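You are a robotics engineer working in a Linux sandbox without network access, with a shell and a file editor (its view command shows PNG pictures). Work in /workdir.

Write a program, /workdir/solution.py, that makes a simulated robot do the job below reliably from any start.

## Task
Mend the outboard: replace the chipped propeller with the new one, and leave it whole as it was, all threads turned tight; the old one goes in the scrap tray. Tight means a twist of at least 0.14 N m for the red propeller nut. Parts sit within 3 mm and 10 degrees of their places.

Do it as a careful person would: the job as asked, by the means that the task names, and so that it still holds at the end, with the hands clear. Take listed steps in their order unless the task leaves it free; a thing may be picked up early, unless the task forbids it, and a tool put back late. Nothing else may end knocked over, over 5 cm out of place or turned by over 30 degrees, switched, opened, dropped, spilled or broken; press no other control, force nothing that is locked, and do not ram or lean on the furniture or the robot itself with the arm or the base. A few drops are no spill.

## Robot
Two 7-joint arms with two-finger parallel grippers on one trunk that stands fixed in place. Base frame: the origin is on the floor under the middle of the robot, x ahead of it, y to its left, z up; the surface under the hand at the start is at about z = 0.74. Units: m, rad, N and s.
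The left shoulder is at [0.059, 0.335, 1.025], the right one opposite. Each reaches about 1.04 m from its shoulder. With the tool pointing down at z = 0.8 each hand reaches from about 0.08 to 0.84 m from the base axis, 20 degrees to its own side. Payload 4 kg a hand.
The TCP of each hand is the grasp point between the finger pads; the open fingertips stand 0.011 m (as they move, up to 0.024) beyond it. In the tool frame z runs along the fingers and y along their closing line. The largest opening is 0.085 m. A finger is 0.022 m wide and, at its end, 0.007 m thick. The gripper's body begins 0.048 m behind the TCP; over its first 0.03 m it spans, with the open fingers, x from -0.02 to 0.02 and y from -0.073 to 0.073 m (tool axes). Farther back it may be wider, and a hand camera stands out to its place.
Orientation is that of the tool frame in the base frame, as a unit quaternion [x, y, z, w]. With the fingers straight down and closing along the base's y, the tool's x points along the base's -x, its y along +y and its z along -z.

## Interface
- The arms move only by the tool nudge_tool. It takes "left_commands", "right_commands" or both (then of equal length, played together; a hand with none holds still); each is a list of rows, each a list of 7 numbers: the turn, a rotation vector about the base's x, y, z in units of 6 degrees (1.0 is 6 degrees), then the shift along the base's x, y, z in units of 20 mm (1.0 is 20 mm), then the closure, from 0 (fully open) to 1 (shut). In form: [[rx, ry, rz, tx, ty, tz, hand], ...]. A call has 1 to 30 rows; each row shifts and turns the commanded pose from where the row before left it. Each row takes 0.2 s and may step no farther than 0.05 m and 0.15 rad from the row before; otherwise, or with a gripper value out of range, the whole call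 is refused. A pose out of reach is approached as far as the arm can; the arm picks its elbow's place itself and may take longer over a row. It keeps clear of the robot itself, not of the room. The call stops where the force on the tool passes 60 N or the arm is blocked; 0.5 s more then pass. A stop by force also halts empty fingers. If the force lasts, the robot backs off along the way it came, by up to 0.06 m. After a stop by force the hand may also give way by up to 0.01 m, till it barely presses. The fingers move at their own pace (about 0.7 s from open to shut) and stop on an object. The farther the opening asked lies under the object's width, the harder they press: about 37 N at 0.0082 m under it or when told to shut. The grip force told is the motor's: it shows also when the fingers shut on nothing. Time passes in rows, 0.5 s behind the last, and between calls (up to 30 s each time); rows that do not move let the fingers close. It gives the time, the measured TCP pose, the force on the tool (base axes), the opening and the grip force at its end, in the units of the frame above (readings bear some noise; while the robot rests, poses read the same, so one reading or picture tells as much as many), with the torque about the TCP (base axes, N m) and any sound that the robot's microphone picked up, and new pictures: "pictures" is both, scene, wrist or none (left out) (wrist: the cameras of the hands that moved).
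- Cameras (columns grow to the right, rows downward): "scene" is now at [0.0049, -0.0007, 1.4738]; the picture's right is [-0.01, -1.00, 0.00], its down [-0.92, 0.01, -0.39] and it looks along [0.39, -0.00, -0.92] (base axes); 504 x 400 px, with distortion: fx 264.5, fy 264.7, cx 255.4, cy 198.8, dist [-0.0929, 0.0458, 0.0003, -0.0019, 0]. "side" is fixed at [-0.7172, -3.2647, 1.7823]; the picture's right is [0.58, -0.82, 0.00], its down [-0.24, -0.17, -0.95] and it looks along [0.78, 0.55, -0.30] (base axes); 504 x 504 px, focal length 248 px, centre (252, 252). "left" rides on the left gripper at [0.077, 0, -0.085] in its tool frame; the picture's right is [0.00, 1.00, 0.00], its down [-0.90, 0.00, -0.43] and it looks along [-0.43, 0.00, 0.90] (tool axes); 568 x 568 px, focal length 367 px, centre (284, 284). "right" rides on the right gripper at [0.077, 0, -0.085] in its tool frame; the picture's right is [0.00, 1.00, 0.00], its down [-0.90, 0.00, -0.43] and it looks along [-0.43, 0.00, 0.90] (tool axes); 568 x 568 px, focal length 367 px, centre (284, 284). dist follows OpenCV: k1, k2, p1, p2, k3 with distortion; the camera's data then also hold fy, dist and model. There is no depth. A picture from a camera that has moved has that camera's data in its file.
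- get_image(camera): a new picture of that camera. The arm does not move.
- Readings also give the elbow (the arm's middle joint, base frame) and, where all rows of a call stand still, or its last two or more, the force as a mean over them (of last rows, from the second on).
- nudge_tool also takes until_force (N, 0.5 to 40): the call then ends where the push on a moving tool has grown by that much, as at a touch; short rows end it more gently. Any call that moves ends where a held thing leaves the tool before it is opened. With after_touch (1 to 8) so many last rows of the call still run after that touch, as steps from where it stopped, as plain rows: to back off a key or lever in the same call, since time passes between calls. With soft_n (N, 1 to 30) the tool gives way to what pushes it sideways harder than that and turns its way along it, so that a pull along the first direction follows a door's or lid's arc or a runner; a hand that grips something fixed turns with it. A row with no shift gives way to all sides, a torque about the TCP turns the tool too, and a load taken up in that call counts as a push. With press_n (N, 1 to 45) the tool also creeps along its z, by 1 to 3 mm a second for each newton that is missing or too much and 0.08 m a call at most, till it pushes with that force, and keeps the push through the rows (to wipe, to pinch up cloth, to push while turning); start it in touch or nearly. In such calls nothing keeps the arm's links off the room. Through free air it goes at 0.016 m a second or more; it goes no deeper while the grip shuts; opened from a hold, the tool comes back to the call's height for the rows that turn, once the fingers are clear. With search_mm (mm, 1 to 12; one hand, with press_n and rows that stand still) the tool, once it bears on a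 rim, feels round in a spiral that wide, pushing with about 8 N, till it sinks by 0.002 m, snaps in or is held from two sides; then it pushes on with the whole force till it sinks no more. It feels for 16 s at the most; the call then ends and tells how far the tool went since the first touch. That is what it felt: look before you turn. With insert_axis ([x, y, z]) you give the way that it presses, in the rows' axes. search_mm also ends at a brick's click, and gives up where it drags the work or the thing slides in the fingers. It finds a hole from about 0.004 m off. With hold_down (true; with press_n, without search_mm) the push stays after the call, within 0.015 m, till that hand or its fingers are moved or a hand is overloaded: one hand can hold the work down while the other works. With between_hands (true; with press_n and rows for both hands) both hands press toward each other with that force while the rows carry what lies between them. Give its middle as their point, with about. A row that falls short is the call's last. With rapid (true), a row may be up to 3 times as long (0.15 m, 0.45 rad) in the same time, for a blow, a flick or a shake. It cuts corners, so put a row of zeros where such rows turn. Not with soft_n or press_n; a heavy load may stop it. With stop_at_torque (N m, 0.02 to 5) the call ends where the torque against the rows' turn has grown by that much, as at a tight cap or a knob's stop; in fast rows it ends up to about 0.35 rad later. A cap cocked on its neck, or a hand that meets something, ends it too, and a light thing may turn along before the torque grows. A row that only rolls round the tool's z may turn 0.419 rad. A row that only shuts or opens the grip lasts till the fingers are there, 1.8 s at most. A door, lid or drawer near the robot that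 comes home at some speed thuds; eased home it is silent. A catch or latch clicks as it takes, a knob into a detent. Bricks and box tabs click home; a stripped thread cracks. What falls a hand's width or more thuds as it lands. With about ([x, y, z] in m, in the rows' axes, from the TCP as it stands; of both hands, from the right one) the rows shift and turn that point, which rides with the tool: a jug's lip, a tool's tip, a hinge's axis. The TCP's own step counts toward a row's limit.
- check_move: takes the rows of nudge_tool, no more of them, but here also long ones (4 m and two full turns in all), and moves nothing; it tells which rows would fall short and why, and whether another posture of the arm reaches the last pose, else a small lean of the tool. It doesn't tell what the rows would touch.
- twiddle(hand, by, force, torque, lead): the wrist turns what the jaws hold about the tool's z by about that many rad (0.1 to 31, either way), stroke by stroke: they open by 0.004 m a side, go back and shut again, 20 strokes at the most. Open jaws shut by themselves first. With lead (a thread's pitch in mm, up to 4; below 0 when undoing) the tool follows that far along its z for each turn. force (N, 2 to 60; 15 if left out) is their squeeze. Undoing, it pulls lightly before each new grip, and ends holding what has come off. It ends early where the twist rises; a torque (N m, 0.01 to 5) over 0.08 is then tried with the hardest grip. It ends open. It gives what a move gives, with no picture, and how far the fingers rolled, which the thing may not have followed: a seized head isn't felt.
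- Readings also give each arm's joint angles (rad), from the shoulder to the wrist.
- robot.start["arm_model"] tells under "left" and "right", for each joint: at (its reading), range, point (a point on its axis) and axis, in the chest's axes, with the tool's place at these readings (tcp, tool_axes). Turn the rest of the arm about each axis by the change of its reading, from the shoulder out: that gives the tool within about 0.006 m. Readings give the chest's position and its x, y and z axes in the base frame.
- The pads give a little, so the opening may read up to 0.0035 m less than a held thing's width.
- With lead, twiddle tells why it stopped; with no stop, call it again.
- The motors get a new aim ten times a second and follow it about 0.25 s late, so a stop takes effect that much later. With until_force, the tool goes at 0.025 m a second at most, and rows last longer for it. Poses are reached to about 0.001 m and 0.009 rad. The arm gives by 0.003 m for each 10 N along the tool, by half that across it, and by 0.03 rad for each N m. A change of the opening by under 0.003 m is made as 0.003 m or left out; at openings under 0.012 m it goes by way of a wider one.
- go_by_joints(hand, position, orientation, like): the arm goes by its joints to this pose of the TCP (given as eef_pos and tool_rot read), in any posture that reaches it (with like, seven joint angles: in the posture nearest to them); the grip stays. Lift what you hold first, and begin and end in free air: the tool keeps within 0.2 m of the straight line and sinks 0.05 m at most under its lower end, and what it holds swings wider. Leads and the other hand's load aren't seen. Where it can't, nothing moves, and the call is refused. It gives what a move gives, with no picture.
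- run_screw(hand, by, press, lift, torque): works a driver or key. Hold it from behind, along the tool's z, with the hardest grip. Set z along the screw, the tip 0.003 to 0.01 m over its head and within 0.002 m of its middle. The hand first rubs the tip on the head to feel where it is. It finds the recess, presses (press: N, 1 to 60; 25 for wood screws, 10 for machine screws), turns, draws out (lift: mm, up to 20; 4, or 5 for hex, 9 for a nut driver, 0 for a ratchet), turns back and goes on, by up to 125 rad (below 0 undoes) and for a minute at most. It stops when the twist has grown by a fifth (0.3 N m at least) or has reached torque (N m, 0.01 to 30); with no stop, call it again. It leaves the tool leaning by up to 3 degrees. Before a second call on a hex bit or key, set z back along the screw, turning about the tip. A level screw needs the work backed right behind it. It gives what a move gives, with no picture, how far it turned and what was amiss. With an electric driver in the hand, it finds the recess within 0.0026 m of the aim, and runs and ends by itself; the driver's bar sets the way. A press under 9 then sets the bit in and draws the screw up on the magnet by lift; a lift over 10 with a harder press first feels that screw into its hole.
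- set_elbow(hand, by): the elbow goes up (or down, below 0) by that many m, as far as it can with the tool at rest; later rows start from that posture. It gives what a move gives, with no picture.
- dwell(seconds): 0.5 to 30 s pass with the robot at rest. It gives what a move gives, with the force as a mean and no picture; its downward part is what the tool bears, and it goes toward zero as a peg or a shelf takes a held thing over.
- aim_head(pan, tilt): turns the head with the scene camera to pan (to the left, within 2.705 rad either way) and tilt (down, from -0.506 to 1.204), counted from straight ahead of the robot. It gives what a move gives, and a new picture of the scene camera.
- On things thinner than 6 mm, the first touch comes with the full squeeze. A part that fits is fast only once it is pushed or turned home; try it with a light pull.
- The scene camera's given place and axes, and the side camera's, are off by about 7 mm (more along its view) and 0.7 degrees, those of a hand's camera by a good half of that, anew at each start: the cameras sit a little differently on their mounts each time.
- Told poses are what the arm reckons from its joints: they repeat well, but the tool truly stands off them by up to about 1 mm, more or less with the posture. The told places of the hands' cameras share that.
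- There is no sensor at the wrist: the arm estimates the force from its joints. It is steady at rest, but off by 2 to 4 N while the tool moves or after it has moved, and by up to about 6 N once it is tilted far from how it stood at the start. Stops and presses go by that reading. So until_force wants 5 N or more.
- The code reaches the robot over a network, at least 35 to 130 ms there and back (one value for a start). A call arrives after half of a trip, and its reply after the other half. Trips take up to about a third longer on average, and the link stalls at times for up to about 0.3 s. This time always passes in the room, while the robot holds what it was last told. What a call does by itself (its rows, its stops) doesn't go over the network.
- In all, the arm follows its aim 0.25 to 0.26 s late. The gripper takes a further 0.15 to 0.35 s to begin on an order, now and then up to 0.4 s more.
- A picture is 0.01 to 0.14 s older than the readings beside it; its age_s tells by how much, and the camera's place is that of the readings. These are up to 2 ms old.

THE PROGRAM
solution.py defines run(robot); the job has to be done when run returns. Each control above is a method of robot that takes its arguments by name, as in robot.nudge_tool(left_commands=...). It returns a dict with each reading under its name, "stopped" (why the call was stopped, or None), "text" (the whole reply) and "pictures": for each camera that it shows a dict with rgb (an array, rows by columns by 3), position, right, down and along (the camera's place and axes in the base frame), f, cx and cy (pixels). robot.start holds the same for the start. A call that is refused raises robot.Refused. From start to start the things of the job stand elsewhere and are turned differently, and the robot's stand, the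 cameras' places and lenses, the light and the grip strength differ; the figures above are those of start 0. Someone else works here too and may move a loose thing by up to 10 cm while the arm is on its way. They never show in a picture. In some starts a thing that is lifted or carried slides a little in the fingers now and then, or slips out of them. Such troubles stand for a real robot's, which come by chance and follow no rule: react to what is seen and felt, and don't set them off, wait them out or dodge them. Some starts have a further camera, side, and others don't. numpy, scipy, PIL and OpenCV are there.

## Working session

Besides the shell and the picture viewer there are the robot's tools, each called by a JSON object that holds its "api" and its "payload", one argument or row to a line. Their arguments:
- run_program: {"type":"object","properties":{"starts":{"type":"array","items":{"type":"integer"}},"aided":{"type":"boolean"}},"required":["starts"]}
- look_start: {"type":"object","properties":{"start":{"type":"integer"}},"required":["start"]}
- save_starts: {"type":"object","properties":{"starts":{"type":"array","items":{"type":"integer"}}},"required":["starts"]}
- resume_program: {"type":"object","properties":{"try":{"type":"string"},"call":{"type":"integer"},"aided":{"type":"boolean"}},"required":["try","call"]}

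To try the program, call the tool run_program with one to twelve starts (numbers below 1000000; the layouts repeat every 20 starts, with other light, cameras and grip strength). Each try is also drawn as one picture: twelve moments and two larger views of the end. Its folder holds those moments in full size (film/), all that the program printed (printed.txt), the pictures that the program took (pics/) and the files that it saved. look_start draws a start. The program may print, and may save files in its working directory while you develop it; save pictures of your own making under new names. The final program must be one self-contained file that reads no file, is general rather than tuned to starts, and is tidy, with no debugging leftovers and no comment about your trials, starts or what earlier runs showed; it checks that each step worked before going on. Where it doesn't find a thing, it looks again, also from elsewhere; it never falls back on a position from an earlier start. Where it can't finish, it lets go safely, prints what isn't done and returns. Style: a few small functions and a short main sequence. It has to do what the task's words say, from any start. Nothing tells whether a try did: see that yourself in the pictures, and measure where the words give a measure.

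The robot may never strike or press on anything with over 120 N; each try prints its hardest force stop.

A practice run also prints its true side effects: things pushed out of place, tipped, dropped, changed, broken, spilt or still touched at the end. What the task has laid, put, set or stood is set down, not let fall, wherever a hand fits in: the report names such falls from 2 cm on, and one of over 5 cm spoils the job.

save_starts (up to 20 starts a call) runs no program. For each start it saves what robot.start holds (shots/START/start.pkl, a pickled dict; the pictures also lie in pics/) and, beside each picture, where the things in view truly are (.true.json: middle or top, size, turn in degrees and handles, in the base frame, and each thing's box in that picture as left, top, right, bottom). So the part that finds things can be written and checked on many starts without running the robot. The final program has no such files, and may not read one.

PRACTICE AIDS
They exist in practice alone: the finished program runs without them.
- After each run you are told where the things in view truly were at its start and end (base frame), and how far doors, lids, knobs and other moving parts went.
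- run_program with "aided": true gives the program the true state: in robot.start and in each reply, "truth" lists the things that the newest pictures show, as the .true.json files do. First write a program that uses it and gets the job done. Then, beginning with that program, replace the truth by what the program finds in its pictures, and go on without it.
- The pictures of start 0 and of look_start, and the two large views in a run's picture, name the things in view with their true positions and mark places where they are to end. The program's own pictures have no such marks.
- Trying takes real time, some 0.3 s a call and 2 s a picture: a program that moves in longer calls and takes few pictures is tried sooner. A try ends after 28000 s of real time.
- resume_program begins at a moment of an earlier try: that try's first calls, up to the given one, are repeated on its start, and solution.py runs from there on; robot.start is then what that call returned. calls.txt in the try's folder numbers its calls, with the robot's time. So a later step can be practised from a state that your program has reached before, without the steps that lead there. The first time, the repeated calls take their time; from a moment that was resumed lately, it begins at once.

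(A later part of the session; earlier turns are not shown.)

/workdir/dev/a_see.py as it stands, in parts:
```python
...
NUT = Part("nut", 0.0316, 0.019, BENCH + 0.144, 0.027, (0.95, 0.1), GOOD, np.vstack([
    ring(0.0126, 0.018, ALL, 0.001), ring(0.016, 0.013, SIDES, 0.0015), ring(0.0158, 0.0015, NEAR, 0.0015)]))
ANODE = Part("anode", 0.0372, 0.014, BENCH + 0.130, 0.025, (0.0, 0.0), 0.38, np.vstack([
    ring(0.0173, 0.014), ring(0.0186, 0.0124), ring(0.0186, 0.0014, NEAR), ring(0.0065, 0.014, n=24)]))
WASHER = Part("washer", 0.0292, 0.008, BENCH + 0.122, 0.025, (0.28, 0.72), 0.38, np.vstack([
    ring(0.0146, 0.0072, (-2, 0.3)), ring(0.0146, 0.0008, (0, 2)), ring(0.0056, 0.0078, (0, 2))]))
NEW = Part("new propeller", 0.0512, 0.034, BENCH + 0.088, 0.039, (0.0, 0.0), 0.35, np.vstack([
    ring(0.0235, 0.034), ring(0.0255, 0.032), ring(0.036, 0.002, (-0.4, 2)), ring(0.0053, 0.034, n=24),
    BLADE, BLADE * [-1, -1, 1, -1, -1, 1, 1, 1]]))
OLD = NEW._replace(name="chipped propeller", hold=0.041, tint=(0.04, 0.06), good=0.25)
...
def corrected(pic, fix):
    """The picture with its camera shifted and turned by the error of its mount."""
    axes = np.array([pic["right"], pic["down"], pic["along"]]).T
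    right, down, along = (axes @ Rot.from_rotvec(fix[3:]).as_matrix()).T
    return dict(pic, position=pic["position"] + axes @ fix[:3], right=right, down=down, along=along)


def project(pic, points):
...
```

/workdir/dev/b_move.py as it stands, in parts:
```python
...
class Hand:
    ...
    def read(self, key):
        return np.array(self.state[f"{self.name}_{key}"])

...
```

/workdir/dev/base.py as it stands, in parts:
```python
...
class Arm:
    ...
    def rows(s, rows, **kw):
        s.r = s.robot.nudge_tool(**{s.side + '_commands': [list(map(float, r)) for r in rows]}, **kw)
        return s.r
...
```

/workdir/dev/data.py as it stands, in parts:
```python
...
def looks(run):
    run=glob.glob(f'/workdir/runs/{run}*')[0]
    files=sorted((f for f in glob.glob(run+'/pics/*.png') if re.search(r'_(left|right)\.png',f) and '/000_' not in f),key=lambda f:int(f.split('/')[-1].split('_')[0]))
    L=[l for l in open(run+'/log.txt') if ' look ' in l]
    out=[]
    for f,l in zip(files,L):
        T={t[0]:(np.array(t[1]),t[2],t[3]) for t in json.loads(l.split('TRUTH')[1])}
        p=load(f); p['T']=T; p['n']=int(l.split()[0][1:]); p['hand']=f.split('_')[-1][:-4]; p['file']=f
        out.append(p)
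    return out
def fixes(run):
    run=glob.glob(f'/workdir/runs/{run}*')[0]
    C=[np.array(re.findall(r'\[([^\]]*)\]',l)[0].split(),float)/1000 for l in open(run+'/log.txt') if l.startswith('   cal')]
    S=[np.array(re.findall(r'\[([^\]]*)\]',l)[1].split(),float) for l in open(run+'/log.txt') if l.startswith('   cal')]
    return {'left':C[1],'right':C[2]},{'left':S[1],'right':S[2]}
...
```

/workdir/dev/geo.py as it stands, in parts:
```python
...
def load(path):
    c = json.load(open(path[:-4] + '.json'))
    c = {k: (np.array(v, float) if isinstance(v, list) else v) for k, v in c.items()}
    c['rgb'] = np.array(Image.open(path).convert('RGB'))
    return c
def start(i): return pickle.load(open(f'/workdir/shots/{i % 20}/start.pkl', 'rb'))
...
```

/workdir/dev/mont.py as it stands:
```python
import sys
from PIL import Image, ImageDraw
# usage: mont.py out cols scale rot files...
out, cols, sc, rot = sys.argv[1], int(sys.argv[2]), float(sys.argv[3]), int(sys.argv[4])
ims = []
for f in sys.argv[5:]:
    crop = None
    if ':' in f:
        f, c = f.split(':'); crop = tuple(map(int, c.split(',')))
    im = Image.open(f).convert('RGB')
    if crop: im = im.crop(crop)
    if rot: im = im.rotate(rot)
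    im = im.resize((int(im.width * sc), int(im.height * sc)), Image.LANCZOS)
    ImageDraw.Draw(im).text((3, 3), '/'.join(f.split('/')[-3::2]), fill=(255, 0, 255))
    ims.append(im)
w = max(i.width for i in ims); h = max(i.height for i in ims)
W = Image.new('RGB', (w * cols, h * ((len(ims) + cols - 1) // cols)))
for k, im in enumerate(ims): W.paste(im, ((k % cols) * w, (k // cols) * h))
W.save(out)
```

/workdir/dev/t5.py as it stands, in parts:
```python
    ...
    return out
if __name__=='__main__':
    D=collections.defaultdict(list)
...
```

{"api": "run_program", "payload": {
  "starts": [5,6,14,15,16,17,18,19],
  "aided": true
}}

```text
start 5: the program ran to its end; ended at 677 s after 265 calls; force stops 0; side effects: none; picture: runs/033_start5/film.png
truly, at the start (base frame, m): new propeller middle [0.459, 0.261, 0.757], turned -121.0 degrees; zinc anode middle [0.423, -0.005, 0.877], turned -90.0 degrees; red propeller nut middle [0.423, -0.005, 0.893], turned -90.0 degrees; chipped propeller middle [0.423, -0.005, 0.845], turned -90.0 degrees; scrap tray top [0.423, -0.267, 0.743], turned 90.0 degrees; scrap tray middle [0.423, -0.267, 0.755], turned -90.0 degrees; electric outboard leaflet middle [0.707, -0.093, 0.873], turned -87.0 degrees
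truly, at the end (base frame, m): 
1 -0.225  0.95 ]: None.
The anode: the right hand did not get to [ 0.297 -0.229  0.95 ]: None.
X the right hand did not get to [ 0.282 -0.135  0.82 ]: None
The washer: the right hand did not get to [ 0.292 -0.132  0.95 ]: None.
X the right hand did not get to [ 0.281 -0.035  0.82 ]: None
X the right hand did not get to [ 0.283 -0.032  0.94 ]: None
Traceback (most recent call last):
  File "solution.py", line 767, in run
  File "solution.py", line 736, in run
  File "solution.py", line 366, in rest
  File "solution.py", line 349, in hover
  File "solution.py", line 345, in rise
  File "solution.py", line 333, in go
<run_path>.Trouble: the right hand did not get to [ 0.285 -0.031  0.99 ]: None

start 6: the program ran to its end; ended at 708 s after 255 calls; force stops 0; side effects: none; picture: runs/033_start6/film.png
truly, at the start (base frame, m): new propeller middle [0.549, 0.299, 0.757], turned -121.0 degrees; brass thrust washer middle [0.423, -0.005, 0.866], turned -90.0 degrees; zinc anode middle [0.423, -0.005, 0.877], turned -90.0 degrees; red propeller nut middle [0.423, -0.005, 0.893], turned -90.0 degrees; chipped propeller middle [0.423, -0.005, 0.845], turned -90.0 degrees; scrap tray top [0.423, -0.267, 0.743], turned 90.0 degrees
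truly, at the end (base frame, m): new propeller middle [0.437, 0.225, 0.757], turned -103.0 degrees; brass thrust washer middle [0.286, 0.005, 0.744], turned 176.0 degrees; zinc anode middle [0.291, -0.095, 0.747], turned 178.0 degrees; red propeller nut middle [0.293, -0.208, 0.756], turned 168.0 degrees; chipped propeller middle [0.423, -0.005, 0.846], turned -91.0 degrees; scrap tray top [0.423, -0.267, 0.743], turned 90.0 degrees; scrap tray middle [0.423, -0.267, 0.755], turned -90.0 degrees; electric outboard leaflet middle [0.612, -0.083, 0.873], turned -90.0 degrees; remote receiver middle [0.563, -0.57, 0.752], turned 0.0 degrees; decoy wing middle [0.316, -0.66, 0.759], turned 0.0 degrees; distributor cap middle [0.513, 0.62, 0.79], turned -90.0 degrees; battery hatch middle [0.563, -0.705, 0.752], turned -90.0 degrees
The nut: it is no longer there.
X nut ([-0.129, -0.204, 0.016], 86)
X the right hand did not get to [ 0.281 -0.135  0.82 ]: None
X the right hand did not get to [ 0.283 -0.033  0.82 ]: None
X the right hand did not get to [ 0.285 -0.031  0.94 ]: None
X new propeller ([0.014, 0.229, 0.017], 0)

start 14: the program ran to its end; ended at 790 s after 284 calls; force stops 0; side effects: chipped propeller was dropped, not set down; picture: runs/033_start14/film.png
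truly, at the start (base frame, m): new propeller middle [0.493, 0.197, 0.757], turned 40.0 degrees; brass thrust washer middle [0.473, 0.045, 0.866], turned -90.0 degrees; zinc anode middle [0.473, 0.045, 0.877], turned -90.0 degrees; red propeller nut middle [0.473, 0.045, 0.893], turned -90.0 degrees; chipped propeller middle [0.473, 0.045, 0.845], turned -90.0 degrees; scrap tray top [0.473, -0.217, 0.743], turned 90.0 degrees; scrap tray middle [0.473, -0.217, 0.755], turned -90.0 degrees; electric outboard leaflet middle [0.75, 0.061, 0.873], turned -87.0 degrees
truly, at the end (base frame, m): new propeller middle [0.416, 0.314, 0.757], turned -4.0 degrees; zinc anode middle [0.337, -0.064, 0.759], turned 174.0 degrees; red propeller nut middle [0.346, -0.158, 0.756], turned 160.0 degrees; chipped propeller middle [0.524, -0.055, 0.768], turned -155.0 degrees; scrap tray top [0.473, -0.219, 0.743], turned 90.0 degrees; scrap tray middle [0.473, -0.219, 0.755], turned -90.0 degrees; remote receiver middle [0.613, -0.52, 0.752], turned 0.0 degrees; distributor cap middle [0.563, 0.67, 0.79], turned -90.0 degrees; decoy wing middle [0.366, -0.61, 0.759], turned 0.0 degrees; electric outboard leaflet middle [0.75, 0.061, 0.873], turned -87.0 degrees
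X the right hand did not get to [ 0.332 -0.173  0.95 ]: None
X anode ([-0.136, -0.111, 0.019], 90)
X washer ([-0.147, -0.01, 0.015], 90)
X chipped propeller ([0.051, -0.101, 0.028], 153)
X new propeller ([-0.058, 0.269, 0.017], 180)

start 15: the program ran to its end; ended at 540 s after 189 calls; force stops 0; side effects: none; picture: runs/033_start15/film.png
truly, at the start (base frame, m): new propeller middle [0.389, 0.128, 0.757], turned -175.0 degrees; zinc anode middle [0.423, -0.055, 0.877], turned -90.0 degrees; red propeller nut middle [0.423, -0.055, 0.893], turned -90.0 degrees; chipped propeller middle [0.423, -0.055, 0.845], turned -90.0 degrees; scrap tray top [0.423, -0.317, 0.743], turned 90.0 degrees; electric outboard leaflet middle [0.69, -0.14, 0.873], turned -87.0 degrees; scrap tray middle [0.423, -0.317, 0.755], turned -90.0 degrees
truly, at the end (base frame, m): new propeller middle [0.389, 0.128, 0.757], turned -175.0 degrees; zinc anode middle [0.317, -0.061, 0.747], turned 48.0 degrees; red propeller nut middle [0.31, -0.142, 0.749], turned -72.0 degrees; chipped propeller middle [0.423, -0.055, 0.845], turned -90.0 degrees; scrap tray top [0.423, -0.317, 0.743], turned 90.0 degrees; scrap tray middle [0.423, -0.317, 0.755], turned -90.0 degrees; distributor cap middle [0.513, 0.57, 0.79], turned -90.0 degrees; electric outboard leaflet middle [0.69, -0.14, 0.873], turned -87.0 degrees
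None.
The anode: the right hand did not get to [ 0.313 -0.055  0.811]: None.
The anode: the right hand did not get to [ 0.313 -0.053  0.81 ]: None.
The anode: the right hand did not get to [ 0.318 -0.06   0.795]: None.
The anode: the right hand did not get to [ 0.318 -0.06   0.795]: None.
The anode: the right hand did not get to [ 0.317 -0.06   0.795]: None.
The anode: the right hand did not get to [ 0.318 -0.058  0.79 ]: None.
The anode: the right hand did not get to [ 0.318 -0.06   0.795]: None.
Traceback (most recent call last):
  File "solution.py", line 767, in run
  File "solution.py", line 711, in run
  File "solution.py", line 655, in move
<run_path>.Trouble: could not park the anode

start 16: the program ran to its end; ended at 772 s after 294 calls; force stops 0; side effects: none; picture: runs/033_start16/film.png
truly, at the start (base frame, m): new propeller middle [0.433, 0.291, 0.757], turned 74.0 degrees; brass thrust washer middle [0.473, 0.045, 0.866], turned -90.0 degrees; zinc anode middle [0.473, 0.045, 0.877], turned -90.0 degrees; red propeller nut middle [0.473, 0.045, 0.893], turned -90.0 degrees; chipped propeller middle [0.473, 0.045, 0.845], turned -90.0 degrees; scrap tray top [0.473, -0.217, 0.743], turned 90.0 degrees; scrap tray middle [0.473, -0.217, 0.755], turned -90.0 degrees; electric outboard leaflet middle [0.668, -0.068, 0.873], turned -89.0 degrees
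truly, at the end (base frame, m): new propeller middle [0.433, 0.291, 0.757], turned 74.0 degrees; zinc anode middle [0.335, -0.069, 0.759], turned 168.0 degrees; red propeller nut middle [0.326, -0.173, 0.749], turned -70.0 degrees; chipped propeller middle [0.473, 0.045, 0.845], turned -90.0 degrees; scrap tray top [0.473, -0.217, 0.743], turned 90.0 degrees; scrap tray middle [0.473, -0.217, 0.755], turned -90.0 degrees; electric outboard leaflet middle [0.668, -0.068, 0.873], turned -89.0 degrees; distributor cap middle [0.563, 0.67, 0.79], turned -90.0 degrees
0.09   0.95 ]: None.
The washer: the right hand did not get to [ 0.37  -0.091  0.95 ]: None.
The washer: the right hand did not get to [ 0.376 -0.092  0.95 ]: None.
The washer: the right hand did not get to [ 0.381 -0.092  0.95 ]: None.
X the right hand did not get to [0.332 0.015 0.82 ]: None
X the right hand did not get to [0.333 0.016 0.94 ]: None
Traceback (most recent call last):
  File "solution.py", line 767, in run
  File "solution.py", line 736, in run
  File "solution.py", line 366, in rest
  File "solution.py", line 349, in hover
  File "solution.py", line 345, in rise
  File "solution.py", line 333, in go
<run_path>.Trouble: the right hand did not get to [0.334 0.016 0.99 ]: None

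start 17: the program ran to its end; ended at 799 s after 283 calls; force stops 0; side effects: chipped propeller was dropped, not set down; picture: runs/033_start17/film.png
truly, at the start (base frame, m): new propeller middle [0.466, 0.205, 0.757], turned 102.0 degrees; zinc anode middle [0.473, -0.005, 0.877], turned -90.0 degrees; red propeller nut middle [0.473, -0.005, 0.893], turned -90.0 degrees; chipped propeller middle [0.473, -0.005, 0.845], turned -90.0 degrees; scrap tray top [0.473, -0.267, 0.743], turned 90.0 degrees; scrap tray middle [0.473, -0.267, 0.755], turned -90.0 degrees
truly, at the end (base frame, m): 
X nut ([-0.131, -0.203, 0.016], 86)
The anode: it is no longer there.
X anode ([-0.137, -0.114, 0.019], 90)
X washer ([-0.14, -0.009, 0.015], 90)
X chipped propeller ([-0.045, -0.259, 0.039], 94)
X new propeller None

start 18: the program ran to its end; ended at 689 s after 302 calls; force stops 0; side effects: propeller nut on the floor; chipped propeller was dropped, not set down; picture: runs/033_start18/film.png
truly, at the start (base frame, m): new propeller middle [0.418, 0.262, 0.757], turned -10.0 degrees; zinc anode middle [0.473, 0.045, 0.877], turned -90.0 degrees; red propeller nut middle [0.473, 0.045, 0.893], turned -90.0 degrees; chipped propeller middle [0.473, 0.045, 0.845], turned -90.0 degrees; scrap tray top [0.473, -0.217, 0.743], turned 90.0 degrees; scrap tray middle [0.473, -0.217, 0.755], turned -90.0 degrees; electric outboard leaflet middle [0.726, -0.008, 0.873], turned -81.0 degrees
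truly, at the end (base frame, m): new propeller middle [0.527, 0.321, 0.757], turned -31.0 degrees; brass thrust washer middle [0.364, 0.115, 0.744], turned -90.0 degrees; zinc anode middle [0.362, 0.046, 0.747], turned -91.0 degrees; chipped propeller middle [0.493, -0.131, 0.771], turned -115.0 degrees; scrap tray top [0.473, -0.217, 0.743], turned 90.0 degrees; scrap tray middle [0.473, -0.217, 0.755], turned -90.0 degrees; distributor cap middle [0.563, 0.67, 0.79], turned -90.0 degrees; remote receiver middle [0.613, -0.52, 0.752], turned 0.0 degrees; electric outboard leaflet middle [0.726, -0.008, 0.873], turned -81.0 degrees; decoy wing middle [0.366, -0.61, 0.759], turned 0.0 degrees
anode
The washer: the right hand did not get to [ 0.38  -0.203  0.95 ]: None.
The washer: the right hand did not get to [ 0.384 -0.205  0.95 ]: None.
The washer: the right hand did not get to [ 0.388 -0.208  0.95 ]: None.
The washer: the right hand did not get to [ 0.392 -0.211  0.95 ]: None.
The washer: the right hand did not get to [ 0.398 -0.215  0.95 ]: None.
The washer: the right hand did not get to [ 0.402 -0.218  0.95 ]: None.
The washer: the right hand did not get to [ 0.406 -0.22   0.95 ]: None.
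The washer: the right hand did not get to [ 0.409 -0.222  0.95 ]: None.
X could not grab the washer
X chipped propeller ([0.02, -0.176, 0.031], 18)
X new propeller ([0.053, 0.276, 0.017], 0)

start 19: the program ran to its end; ended at 788 s after 278 calls; force stops 0; side effects: chipped propeller was dropped, not set down; picture: runs/033_start19/film.png
truly, at the start (base frame, m): new propeller middle [0.457, 0.106, 0.757], turned 162.0 degrees; brass thrust washer middle [0.473, -0.105, 0.866], turned -90.0 degrees; zinc anode middle [0.473, -0.105, 0.877], turned -90.0 degrees; red propeller nut middle [0.473, -0.105, 0.893], turned -90.0 degrees; chipped propeller middle [0.473, -0.105, 0.845], turned -90.0 degrees; scrap tray top [0.473, -0.367, 0.743], turned 90.0 degrees; scrap tray middle [0.473, -0.367, 0.755], turned -90.0 degrees; electric outboard leaflet middle [0.726, -0.198, 0.873], turned -83.0 degrees
truly, at the end (base frame, m): 
X nut ([-0.126, -0.208, 0.016], 86)
X anode ([-0.134, -0.115, 0.019], 90)
X washer ([-0.137, -0.008, 0.015], 90)
X chipped propeller ([0.077, -0.105, 0.021], 171)
X new propeller None
```

```bash
cd /workdir; grep -n "did not get" -B16 runs/033_start15/log.txt | head -36 | cut -c1-230; grep -m3 -n "joints allow\|fell short\|fall short" runs/033_start15/*.txt | head
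```

```text
103-#75 t341 nudge_t r {'until_force': 10} [0.4238, -0.0535, 0.9306] [0. 0. 0.] F [0.2, -0.3, 1.2] w 0.0552 0.0 E 1.2558  
104-#76 look r [0.3466, -0.0527, 1.0155] TRUTH [["newpro", [0.389, 0.128, 0.757], -175.0, 0], ["zincano", [0.423, -0.055, 0.877], -90.0, 0], ["propnut", [0.312, -0.124, 0.749], -91.0, 0], ["chippro", [0.423, -0.055, 0.845], -90.0,
105-   near anode 0.5 tcp [ 1.1 -0.5 59.1] z 0.8715 yaw -4.0 tilt 0.0 tint [0.02 0.05] err ([-0.3, 1.0, 1.5], 'yaw', -90.0, 'tilt', 0)
106-#77 t343 nudge_t r  [0.4237, -0.0538, 0.925] [ 0.  -0.1  0. ] F [0.5, -0.5, 0.9] w 0.0552 0.2 E 1.2541  
107-#78 t347 nudge_t r {'until_force': 6} [0.4236, -0.0536, 0.8943] [0. 0. 0.] F [-1.3, -0.5, 1.0] w 0.0552 0.0 E 1.2391  
108-#79 t349 nudge_t r  [0.4237, -0.0541, 0.8944] [-0.1  0.   0. ] F [-1.1, -0.8, 1.0] w 0.0372 28.1 E 1.2391  
109-#80 t352 nudge_t r {'until_force': 12} [0.4235, -0.0542, 0.9176] [-0.1 -0.1  0. ] F [-0.3, 0.1, -0.3] w 0.0372 27.8 E 1.251  
110-#81 t353 nudge_t r  [0.4231, -0.0542, 0.934] [0.  0.3 0. ] F [-0.5, 0.0, -1.0] w 0.0372 27.3 E 1.257  
111-#82 t355 nudge_t r  [0.3136, -0.054, 0.9327] [0.  0.2 0. ] F [0.8, -1.3, -0.5] w 0.0372 27.8 E 1.293  
112-#83 look r [0.237, -0.0531, 1.0177] TRUTH [["newpro", [0.389, 0.128, 0.757], -175.0, 0], ["thruwas", [0.423, -0.055, 0.866], -90.0, 0], ["zincano", [0.313, -0.054, 0.913], -90.0, 0], ["propnut", [0.312, -0.124, 0.749], -91.0, 
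113-   held anode 0.6 tcp [-0.2  1.  27.1] z 0.9056 yaw 68.0 tilt 0.8 tint [0.02 0.05] err ([0.6, 0.9, -0.4], 'yaw', -90.0, 'tilt', 0)
114-#84 t357 nudge_t r  [0.3141, -0.0548, 0.8729] [-0.1 -0.3  0.3] F [0.1, 0.0, 0.7] w 0.0372 27.6 E 1.275  ['right hand out of reach, approached as far as the arm can: row 3 (row 3: joint 1 at its end (1 is at the shoulder); shor
115-#85 t358 nudge_t r  [0.3155, -0.0552, 0.8691] [-0.2 -0.2  0.8] F [0.1, 0.6, 0.0] w 0.0372 26.7 E 1.272  ['right hand out of reach, approached as far as the arm can: row 1 (row 1: joint 1 at its end (1 is at the shoulder); shor
116-#86 t359 nudge_t r  [0.3164, -0.0541, 0.8648] [-0.2 -0.2  0.8] F [0.3, 0.5, -0.3] w 0.0372 27.2 E 1.27  ['right hand out of reach, approached as far as the arm can: row 1 (row 1: joint 1 at its end (1 is at the shoulder); shor
117-#87 t360 nudge_t r  [0.3174, -0.054, 0.8616] [-0.7 -0.1  0.8] F [-0.2, 0.3, 0.6] w 0.0372 27.8 E 1.2681  ['right hand out of reach, approached as far as the arm can: row 1 (row 1: joint 1 at its end (1 is at the shoulder); sho
118-#88 t361 nudge_t r  [0.3178, -0.055, 0.8575] [-0.6 -0.6  0.9] F [0.4, 0.0, -0.1] w 0.0372 28.0 E 1.257  ['right hand out of reach, approached as far as the arm can: row 1 (row 1: joint 1 at its end (1 is at the shoulder); shor
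119:The anode: the right hand did not get to [ 0.314 -0.054  0.812]: None.
--
125-#93 t368 nudge_t r  [0.3336, -0.0961, 0.9503] [-0.  -0.2  0.1] F [0.7, -0.1, 1.5] w 0.0552 0.1 E 1.2931  
126-#94 t374 nudge_t r {'until_force': 10} [0.3333, -0.0958, 0.7997] [-0.  -0.2  0.1] F [0.0, -0.2, 1.6] w 0.0552 0.1 E 1.2189  
127-#95 look r [0.256, -0.0954, 0.8846] TRUTH []
128-   near anode 0.49 tcp [ 0.5 -1.4 58.5] z 0.7412 yaw -84.0 tilt 0.0 tint [0.03 0.05] err []
129-#96 t376 nudge_t r  [0.3339, -0.097, 0.7956] [-0.   0.2 -0.5] F [0.6, -1.3, 1.6] w 0.0552 0.0 E 1.2149  
130-#97 t380 nudge_t r {'until_force': 6} [0.3343, -0.0971, 0.7653] [-0.   0.2 -0.5] F [-0.3, -0.8, 1.6] w 0.0552 0.0 E 1.1939  
131-#98 t382 nudge_t r  [0.3342, -0.0971, 0.7652] [-0.   0.2 -0.5] F [-0.2, -0.6, 1.6] w 0.0384 28.0 E 1.1939  
132-#99 t384 nudge_t r  [0.3339, -0.0971, 0.9347] [0. 0. 0.] F [-0.8, -0.9, -0.7] w 0.038 27.8 E 1.2869  
133-#100 t386 nudge_t r  [0.313, -0.0546, 0.9333] [0.1 0.  0. ] F [-0.7, -0.1, -0.2] w 0.038 27.4 E 1.2929  
134-#101 look r [0.2361, -0.0536, 1.0185] TRUTH [["newpro", [0.389, 0.128, 0.757], -175.0, 0], ["thruwas", [0.423, -0.055, 0.866], -90.0, 0], ["zincano", [0.312, -0.055, 0.915], 10.0, 180], ["propnut", [0.31, -0.142, 0.749], -72.0
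135-   held anode 0.6 tcp [ 0.4  1.3 25.5] z 0.9078 yaw -16.0 tilt 1.2 tint [0.02 0.05] err ([0.5, 1.6, -0.2], 'yaw', 10.0, 'tilt', 180)
136-#102 t388 nudge_t r  [0.3143, -0.0556, 0.8671] [-0.1  0.1  0.3] F [-1.4, -1.4, 0.7] w 0.038 27.3 E 1.2498  ['right hand out of reach, approached as far as the arm can: row 3 (row 3: joint 1 at its end (1 is at the shoulder); s
137-#103 t389 nudge_t r  [0.3146, -0.0566, 0.8597] [0.  0.1 0.9] F [-0.6, -0.2, 0.9] w 0.038 27.8 E 1.239  ['right hand out of reach, approached as far as the arm can: row 1 (row 1: joint 1 at its end (1 is at the shoulder); short
138-#104 t390 nudge_t r  [0.3157, -0.0564, 0.857] [-0.1  0.1  0.9] F [-0.4, -0.4, 0.8] w 0.038 27.7 E 1.237  ['right hand out of reach, approached as far as the arm can: row 1 (row 1: joint 1 at its end (1 is at the shoulder); sho
139-#105 t390 nudge_t r  [0.3166, -0.0565, 0.8546] [-0.6  0.1  0.9] F [-0.2, -0.8, 0.4] w 0.038 27.7 E 1.2361  ['right hand out of reach, approached as far as the arm can: row 1 (row 1: joint 1 at its end (1 is at the shoulder); s
140-#106 t391 nudge_t r  [0.3168, -0.0564, 0.8514] [-0.6 -0.3  0.9] F [0.1, -0.4, 0.2] w 0.038 27.3 E 1.2329  ['right hand out of reach, approached as far as the arm can: row 1 (row 1: joint 1 at its end (1 is at the shoulder); sh
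141:The anode: the right hand did not get to [ 0.313 -0.055  0.811]: None.
--
```

```bash
cd /workdir; grep -n "did not get" -B8 runs/033_start16/log.txt | head -22 | cut -c1-200
```

```text
245-#196 t634 nudge_t r {'until_force': 6} [0.3343, -0.0855, 0.7746] [-113.2   64.3  -11.1] F [1.4, -1.6, -2.3] w 0.0385 32.4 E 0.9189 STOP stopped in row 22 (right hand): the force on the tool change
246-#197 t635 nudge_t r  [0.3344, -0.0856, 0.7748] [-113.3   64.4  -11.3] F [1.2, -2.2, -0.5] w 0.0577 0.1 E 0.9201  
247-#198 t637 dwell r {'seconds': 1} [0.3344, -0.0857, 0.7748] [-113.3   64.4  -11.3] F [1.2, -2.3, -0.4] w 0.0577 0.0 E 0.9201  
248-#199 t639 nudge_t r  [0.3366, -0.0861, 0.8032] [-113.5   64.9   -9.7] F [1.5, -1.5, -2.5] w 0.0577 0.1 E 0.8  ['right hand out of reach, approached as far as the arm can: row 4 (row 4: joint 4 at 
249-#200 t640 nudge_t r  [0.3376, -0.0863, 0.8072] [-113.9   65.3  -10.1] F [0.9, -1.7, -4.7] w 0.0577 0.1 E 0.803  ['right hand out of reach, approached as far as the arm can: row 2 (row 2: joint 4 a
250-#201 t641 nudge_t r  [0.3387, -0.0865, 0.8106] [-113.7   65.3   -9.9] F [1.7, -0.6, -4.6] w 0.0577 0.1 E 0.8119  ['right hand out of reach, approached as far as the arm can: row 2 (row 2: joint 4 
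251-#202 t642 nudge_t r  [0.3401, -0.0862, 0.8141] [-113.7   65.3   -9.9] F [1.3, 0.2, -3.5] w 0.0577 0.1 E 0.8212  ['right hand out of reach, approached as far as the arm can: row 2 (row 2: joint 4 a
252-#203 t643 nudge_t r  [0.3417, -0.0869, 0.8184] [-113.6   65.3   -9.9] F [0.4, -0.7, -4.3] w 0.0577 0.0 E 0.832  ['right hand out of reach, approached as far as the arm can: row 2 (row 2: joint 4 a
253:X the right hand did not get to [ 0.334 -0.086  0.95 ]: None
254-#204 t645 nudge_t r  [0.3418, -0.087, 0.8184] [-113.5   65.4   -9.8] F [0.4, -0.7, -4.1] w 0.0605 0.0 E 0.832  
255-#205 t646 nudge_t r  [0.343, -0.0871, 0.8221] [-113.7   65.5  -10. ] F [0.9, -0.3, -4.6] w 0.0605 0.1 E 0.842  ['right hand out of reach, approached as far as the arm can: row 2 (row 2: joint 4 at
256-#206 t647 nudge_t r  [0.3448, -0.087, 0.8266] [-113.5   65.4   -9.8] F [0.5, -1.0, -4.0] w 0.0609 0.0 E 0.852  ['right hand out of reach, approached as far as the arm can: row 2 (row 2: joint 4 at
257-#207 t648 nudge_t r  [0.3461, -0.0872, 0.8299] [-113.7   65.4  -10.1] F [0.3, -1.1, -4.7] w 0.0605 0.1 E 0.862  ['right hand out of reach, approached as far as the arm can: row 2 (row 2: joint 4 a
258-#208 t649 nudge_t r  [0.3478, -0.088, 0.8358] [-113.7   65.4  -10.1] F [0.7, -1.6, -3.4] w 0.0609 0.1 E 0.874  ['right hand out of reach, approached as far as the arm can: row 2 (row 2: joint 4 at
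259-#209 t650 nudge_t r  [0.3489, -0.0883, 0.8404] [-113.7   65.8   -9.6] F [1.1, 0.2, -3.8] w 0.0609 0.0 E 0.8861  ['right hand out of reach, approached as far as the arm can: row 2 (row 2: joint 4 a
260:The washer: the right hand did not get to [ 0.342 -0.087  0.95 ]: None.
261-#210 t651 nudge_t r  [0.3491, -0.0883, 0.8402] [-113.7   65.8   -9.6] F [1.0, 0.1, -3.7] w 0.0815 0.0 E 0.8851  
262-#211 t652 nudge_t r  [0.3511, -0.0882, 0.8441] [-113.7   65.8   -9.6] F [0.7, 0.1, -4.3] w 0.0815 0.0 E 0.8969  ['right hand out of reach, approached as far as the arm can: row 2 (row 2: joint 4 a
263-#212 t653 nudge_t r  [0.3528, -0.0883, 0.8498] [-113.7   65.8   -9.6] F [0.3, -1.1, -3.8] w 0.0815 0.1 E 0.913  ['right hand out of reach, approached as far as the arm can: row 2 (row 2: joint 4 a
264-#213 t654 nudge_t r  [0.3545, -0.089, 0.8558] [-113.5   65.9   -9.5] F [0.7, -0.9, -4.1] w 0.0815 0.1 E 0.9272  ['right hand out of reach, approached as far as the arm can: row 2 (row 2: joint 4 a
265-#214 t656 nudge_t r  [0.3566, -0.0889, 0.8603] [-113.8   65.8   -9.4] F [0.8, -0.5, -4.3] w 0.0815 0.0 E 0.9412  ['right hand out of reach, approached as far as the arm can: row 2 (row 2: joint 4 
266-#215 t656 nudge_t r  [0.3578, -0.0891, 0.8641] [-113.8   65.8   -9.4] F [-0.2, -0.7, -3.8] w 0.0815 0.0 E 0.9501  ['right hand out of reach, approached as far as the arm can: row 1 (row 1: joint 4
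```

```bash
cd /workdir; python3 - <<'EOF'
import pickle,glob,numpy as np
np.set_printoptions(suppress=True,precision=2,linewidth=200)
for f in sorted(glob.glob('shots/*/start.pkl'),key=lambda f:int(''.join(c for c in f.split('/')[1] if c.isdigit())))[:40]:
    s=pickle.load(open(f,'rb'))
    print(f.split('/')[1], np.array(s['right_joint angles']), np.array(s['right_eef_pos']), np.array(s['right_elbow']), 'L', np.array(s['left_joint angles'])[:3], s['chest position'][2])
EOF
grep -m3 "out of reach" runs/033_start15/log.txt | cut -c100-; grep -c "out of reach" runs/019*/log.txt runs/020*/log.txt | cut -d/ -f2,3 | tr '\n' ' '
```

```text
0 [-0.69  0.51 -1.32  1.45  0.5   1.56  2.54] [ 0.46 -0.28  1.08] [ 0.21 -0.47  1.39] L [-0.23  0.48 -1.15] 1.0246
1 [ 0.36  0.4  -0.34  1.23  0.13  1.53  2.46] [ 0.45 -0.08  1.09] [ 0.21 -0.28  1.41] L [ 1.4  -0.14  1.09] 1.0248
2 [ 0.63  0.16 -0.03  1.36  0.01  1.62  2.49] [ 0.36 -0.1   1.15] [ 0.12 -0.3   1.44] L [-0.01  0.09 -0.3 ] 1.0248
3 [ 0.59  0.11 -0.01  1.33  0.    1.7   2.54] [ 0.35 -0.12  1.17] [ 0.1  -0.31  1.44] L [-0.15  0.18 -0.6 ] 1.0248
4 [ 0.44  0.41 -0.26  1.09  0.11  1.65  2.47] [ 0.46 -0.06  1.13] [ 0.21 -0.26  1.41] L [ 1.29 -0.09  1.05] 1.025
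5 [-0.36  0.31 -1.01  1.46  0.26  1.52  2.5 ] [ 0.42 -0.19  1.1 ] [ 0.17 -0.38  1.43] L [ 0.53  0.11 -0.08] 1.0248
6 [ 0.5   0.04 -0.04  1.37  0.    1.73  2.6 ] [ 0.34 -0.16  1.19] [ 0.08 -0.33  1.45] L [-0.09  0.13 -0.44] 1.0249
7 [-0.29  0.29 -0.94  1.36  0.23  1.61  2.53] [ 0.42 -0.18  1.13] [ 0.17 -0.37  1.43] L [ 0.21  0.08 -0.39] 1.0248
8 [-0.57  0.34 -1.23  1.56  0.33  1.46  2.46] [ 0.41 -0.21  1.08] [ 0.17 -0.41  1.42] L [0.66 0.17 0.02] 1.0248
9 [ 0.15  0.36 -0.54  1.34  0.18  1.49  2.47] [ 0.45 -0.11  1.09] [ 0.2  -0.31  1.42] L [-0.14  0.21 -0.65] 1.0247
10 [-0.7   0.47 -1.29  1.41  0.45  1.58  2.59] [ 0.46 -0.29  1.1 ] [ 0.2  -0.46  1.4 ] L [0.74 0.3  0.35] 1.0248
11 [ 0.58  0.15 -0.07  1.32  0.01  1.67  2.49] [ 0.36 -0.11  1.16] [ 0.12 -0.3   1.44] L [ 0.03  0.22 -0.47] 1.0247
12 [-0.07  0.32 -0.72  1.41  0.21  1.49  2.5 ] [ 0.43 -0.15  1.09] [ 0.19 -0.35  1.43] L [ 0.57  0.1  -0.03] 1.0249
13 [-0.6   0.53 -1.26  1.42  0.5   1.55  2.51] [ 0.48 -0.26  1.08] [ 0.23 -0.45  1.39] L [1.26 0.28 0.78] 1.0247
14 [-0.09  0.33 -0.74  1.44  0.22  1.46  2.48] [ 0.43 -0.15  1.08] [ 0.19 -0.35  1.43] L [-0.05  0.22 -0.54] 1.0248
15 [ 2.1  -0.49  1.23  1.51  0.47  1.78  2.34] [ 0.38 -0.27  1.16] [ 0.17 -0.49  1.4 ] L [ 0.39  0.61 -0.27] 1.0248
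16 [-0.3   0.3  -0.95  1.47  0.25  1.5   2.5 ] [ 0.42 -0.18  1.1 ] [ 0.17 -0.37  1.43] L [-0.25  0.12 -0.6 ] 1.025
17 [-0.01  0.26 -0.59  1.29  0.14  1.64  2.59] [ 0.43 -0.17  1.15] [ 0.16 -0.34  1.43] L [ 0.06  0.23 -0.46] 1.0248
18 [ 0.16  0.33 -0.5   1.29  0.16  1.55  2.5 ] [ 0.44 -0.12  1.11] [ 0.19 -0.32  1.42] L [ 0.12  0.17 -0.28] 1.0248
19 [-0.91  0.56 -1.54  1.53  0.56  1.59  2.52] [ 0.44 -0.32  1.08] [ 0.19 -0.51  1.39] L [0.68 0.47 0.13] 1.0247
275  ['right hand out of reach, approached as far as the arm can: row 3 (row 3: joint 1 at its end (1 is at the shoulder); short by 0.016 m and 0.0 rad)']
272  ['right hand out of reach, approached as far as the arm can: row 1 (row 1: joint 1 at its end (1 is at the shoulder); short by 0.014 m and 0.0 rad)']
.27  ['right hand out of reach, approached as far as the arm can: row 1 (row 1: joint 1 at its end (1 is at the shoulder); short by 0.013 m and 0.017 rad)']
019_start0/log.txt:0 019_start1/log.txt:0 019_start2/log.txt:0 019_start3/log.txt:0 019_start4/log.txt:0 019_start8/log.txt:0 020_start1/log.txt:0 020_start10/log.txt:0 020_start11/log.txt:0 020_start12/log.txt:0 020_start13/log.txt:0 020_start2/log.txt:0 020_start7/log.txt:0 020_start9/log.txt:0 
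```

```bash
cd /workdir/dev; cat > shots.py <<'EOF'
from data import *
from a_see import *
K={'washer':('thruwas',WASHER),'anode':('zincano',ANODE),'nut':('propnut',NUT),'new propeller':('newpro',NEW),'chipped propeller':('chippro',OLD)}
def shots(run):
    F,S=fixes(run); L={p['n']:p for p in looks(run)}
    lines=open(glob.glob(f'/workdir/runs/{run}*')[0]+'/log.txt').read().split('\n'); out=[]
    for l,m in zip(lines,lines[1:]):
        if ' look ' in l and m.startswith('   SHOT'):
            p=L[int(l.split()[0][1:])]; p=corrected(p,F[p['hand']]); p['part']=m[8:]; p['shaft']=S[p['hand']]; p['t']=p['T'].get(K[p['part']][0]); out.append(p)
    return out
RUNS=['033_start6','033_start14','033_start16','033_start17','033_start18','033_start19']
if __name__=='__main__':
    from PIL import Image, ImageDraw
    ims=[]
    for r in RUNS:
        for p in shots(r):
            if p['t'] is None or 'prop' in p['part']: continue
            u,v=project(p,p['t'][0]); d=np.linalg.norm(p['t'][0]-p['position']); w=int(0.035/d*367)
            im=Image.fromarray(p['rgb']).crop((int(u-w),int(v-w),int(u+w),int(v+w))).resize((140,140),Image.LANCZOS)
            ImageDraw.Draw(im).text((2,2),f"{r[9:]} #{p['n']} {p['t'][2]}",fill=(255,0,255)); ims.append(im)
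    W=Image.new('RGB',(140*10,140*((len(ims)+9)//10)))
    for k,im in enumerate(ims): W.paste(im,(k%10*140,k//10*140))
    W.save('/tmp/m.png')
    print(' '.join(p['file'] for r in RUNS for p in shots(r) if 'prop' in p['part']).replace('/workdir/runs/',''))
EOF
python3 shots.py
```

```text
033_start6/pics/273_left.png 033_start6/pics/275_left.png 033_start6/pics/277_left.png 033_start6/pics/279_left.png 033_start6/pics/286_left.png 033_start14/pics/270_right.png 033_start14/pics/272_right.png 033_start14/pics/274_right.png 033_start14/pics/277_right.png 033_start14/pics/280_right.png 033_start14/pics/304_left.png 033_start14/pics/306_left.png 033_start14/pics/308_left.png 033_start14/pics/310_left.png 033_start14/pics/316_left.png 033_start17/pics/280_right.png 033_start17/pics/282_right.png 033_start17/pics/284_right.png 033_start17/pics/286_right.png 033_start17/pics/289_right.png 033_start17/pics/311_left.png 033_start17/pics/313_left.png 033_start17/pics/315_left.png 033_start18/pics/288_right.png 033_start18/pics/290_right.png 033_start18/pics/292_right.png 033_start18/pics/294_right.png 033_start18/pics/297_right.png 033_start18/pics/321_left.png 033_start18/pics/323_left.png 033_start18/pics/326_left.png 033_start18/pics/328_left.png 033_start18/pics/333_left.png 033_start19/pics/274_right.png 033_start19/pics/276_right.png 033_start19/pics/278_right.png 033_start19/pics/280_right.png 033_start19/pics/283_right.png 033_start19/pics/307_left.png 033_start19/pics/309_left.png 033_start19/pics/311_left.png
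```

View /tmp/m.png

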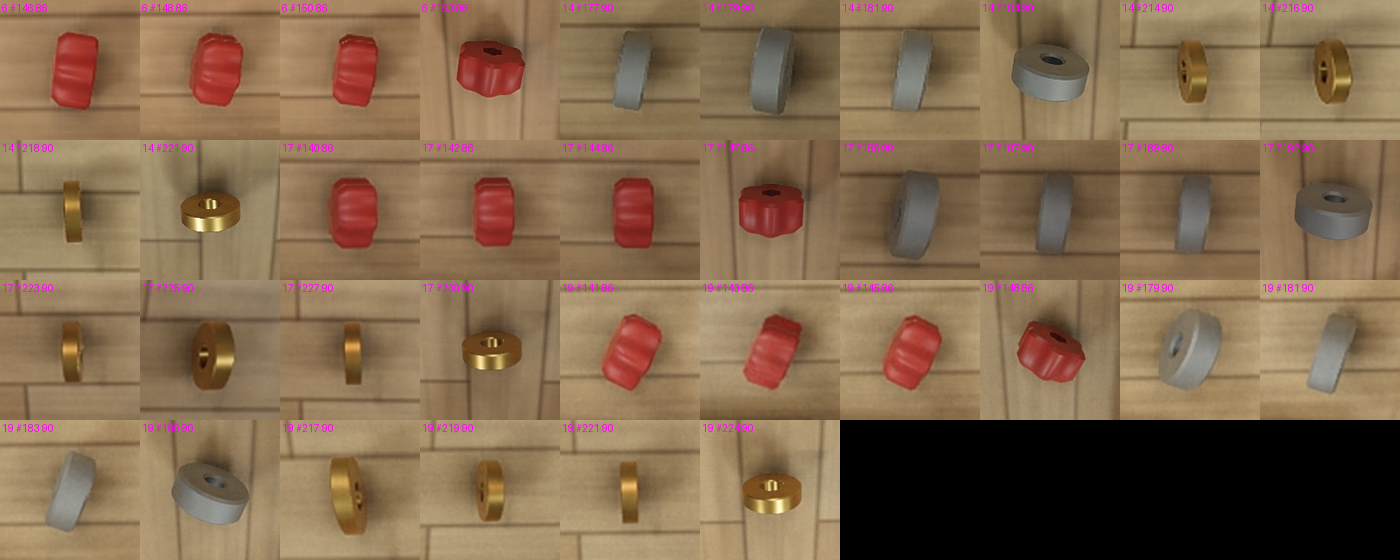

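```bash
cd /workdir/runs; python3 ../dev/mont.py /tmp/m.png 4 0.62 0 033_start14/pics/270_right.png 033_start14/pics/274_right.png 033_start14/pics/308_left.png 033_start17/pics/284_right.png 033_start17/pics/311_left.png 033_start17/pics/315_left.png 033_start18/pics/288_right.png 033_start18/pics/297_right.png 033_start19/pics/278_right.png 033_start19/pics/307_left.png 033_start19/pics/311_left.png 033_start14/pics/316_left.png
```

```text
(no output)
```

View /tmp/m.png

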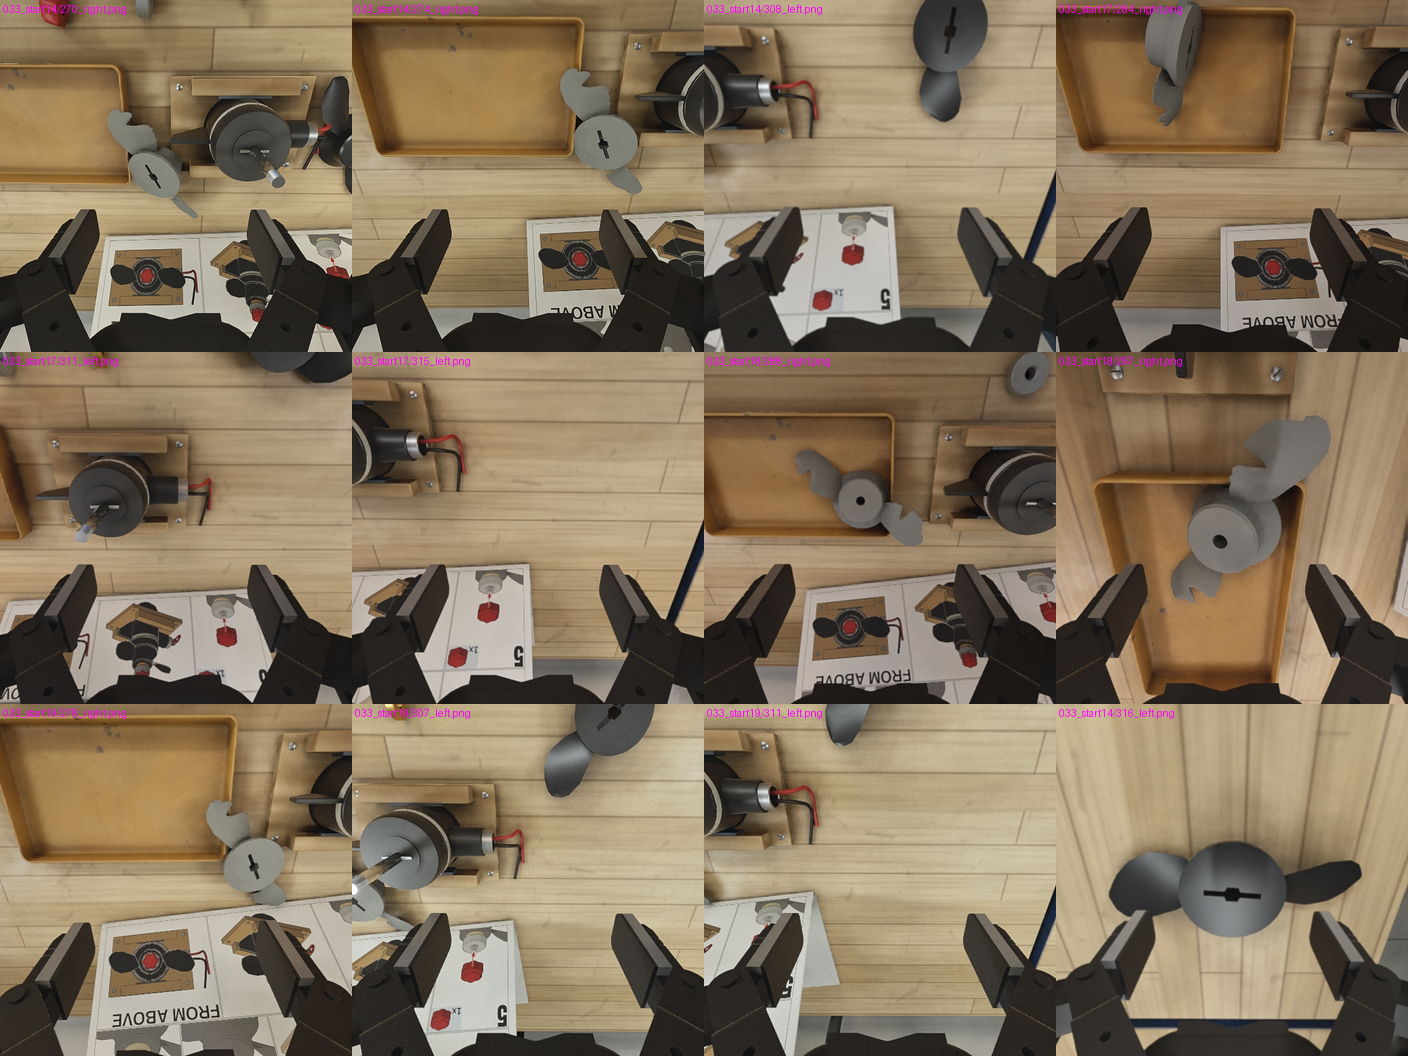

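```bash
cd /workdir/dev; cat > t6.py <<'EOF'
from shots import *
from PIL import Image, ImageDraw
def mask(pic, part):
    light = np.log(cv2.GaussianBlur(pic["rgb"].astype(np.float32), (0, 0), 1.0) + 8)
    off = np.linalg.norm(-np.diff(light) - part.tint, axis=2)
    rel = light[..., 1] - np.median(light[:300, :, 1])
    return off, rel
ims=[]; rows=[]
for r in RUNS:
    for p in shots(r):
        if p['t'] is None: continue
        part=K[p['part']][1]; off,rel=mask(p,part)
        u,v=project(p,p['t'][0]).astype(int)
        if not(8<u<560 and 8<v<560): continue
        w=14 if 'prop' in p['part'] else 3
        rows.append((p['part'],r[9:],np.median(off[v-w:v+w,u-w:u+w]).round(2),np.median(rel[v-w:v+w,u-w:u+w]).round(2),np.median(off[:300]).round(2)))
        if len([1 for i in ims if i[0]==(r,p['part'])])<1 and r!='033_start6':
            rgb=p['rgb'].copy(); m=off<0.2; rgb[m]=(rgb[m]*0.5+[0,127,0]).astype(np.uint8)
            ims.append(((r,p['part']),Image.fromarray(rgb).resize((284,284))))
import itertools
for k,g in itertools.groupby(sorted(rows),key=lambda x:x[:2]): print(k,[tuple(map(float,np.round(x[2:],2).astype(str))) for x in g])
W=Image.new('RGB',(284*5,284*((len(ims)+4)//5)))
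for k,(n,im) in enumerate(ims): ImageDraw.Draw(im).text((2,2),str(n),fill=(255,0,255)); W.paste(im,(k%5*284,k//5*284))
W.save('/tmp/m.png')
EOF
python3 t6.py
```

```text
('anode', '14') [(0.05, 0.02, 0.3), (0.06, 0.04, 0.28), (0.06, 0.1, 0.18), (0.29, -0.34, 0.31)]
('anode', '17') [(0.03, 0.0, 0.28), (0.03, 0.02, 0.3), (0.04, -0.01, 0.33), (0.24, -0.28, 0.34)]
('anode', '19') [(0.04, 0.1, 0.27), (0.06, 0.53, 0.12), (0.07, 0.17, 0.23), (0.31, -0.38, 0.32)]
('chipped propeller', '14') [(0.05, 0.09, 0.28), (0.05, 0.09, 0.35), (0.05, 0.12, 0.27), (0.06, 0.01, 0.21), (0.06, 0.13, 0.22)]
('chipped propeller', '17') [(0.02, 0.03, 0.27), (0.03, -0.22, 0.21), (0.03, 0.14, 0.33), (0.05, -0.29, 0.28), (0.05, -0.27, 0.45)]
('chipped propeller', '18') [(0.01, 0.13, 0.29), (0.01, 0.13, 0.3), (0.01, 0.13, 0.33), (0.02, 0.09, 0.26), (0.12, -1.16, 0.21)]
('chipped propeller', '19') [(0.04, 0.06, 0.23), (0.04, 0.08, 0.21), (0.04, 0.09, 0.24), (0.04, 0.1, 0.21), (0.04, 0.1, 0.38)]
('new propeller', '14') [(0.02, -1.15, 0.24), (0.02, -0.97, 0.22), (0.02, -0.78, 0.24), (0.02, -0.46, 0.25)]
('new propeller', '18') [(0.02, -1.07, 0.24), (0.02, -0.8, 0.24), (0.03, -0.89, 0.25), (0.03, -0.35, 0.27)]
('new propeller', '6') [(0.03, -0.81, 0.24), (0.03, -0.78, 0.22), (0.04, -1.11, 0.21), (0.04, -1.1, 0.21), (0.04, -0.93, 0.21)]
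('nut', '17') [(0.05, -0.58, 0.78), (0.06, -0.61, 0.8), (0.1, -0.5, 0.81), (0.11, -0.47, 0.83)]
('nut', '19') [(0.08, -0.75, 0.84), (0.09, -0.74, 0.84), (0.1, -0.27, 0.9), (0.12, -0.95, 0.82)]
('nut', '6') [(0.05, -0.63, 0.77), (0.08, -0.58, 0.79), (0.09, -0.67, 0.79), (0.1, -0.57, 0.76)]
('washer', '14') [(0.04, -0.04, 0.51), (0.05, 0.14, 0.67), (0.06, 0.18, 0.67), (0.14, -0.3, 0.48)]
('washer', '17') [(0.07, 0.12, 0.51), (0.08, 0.71, 0.69), (0.15, -0.51, 0.49), (0.15, -0.43, 0.49)]
('washer', '19') [(0.05, 0.02, 0.57), (0.06, -0.31, 0.48), (0.08, 0.19, 0.51), (0.15, -0.01, 0.47)]
```

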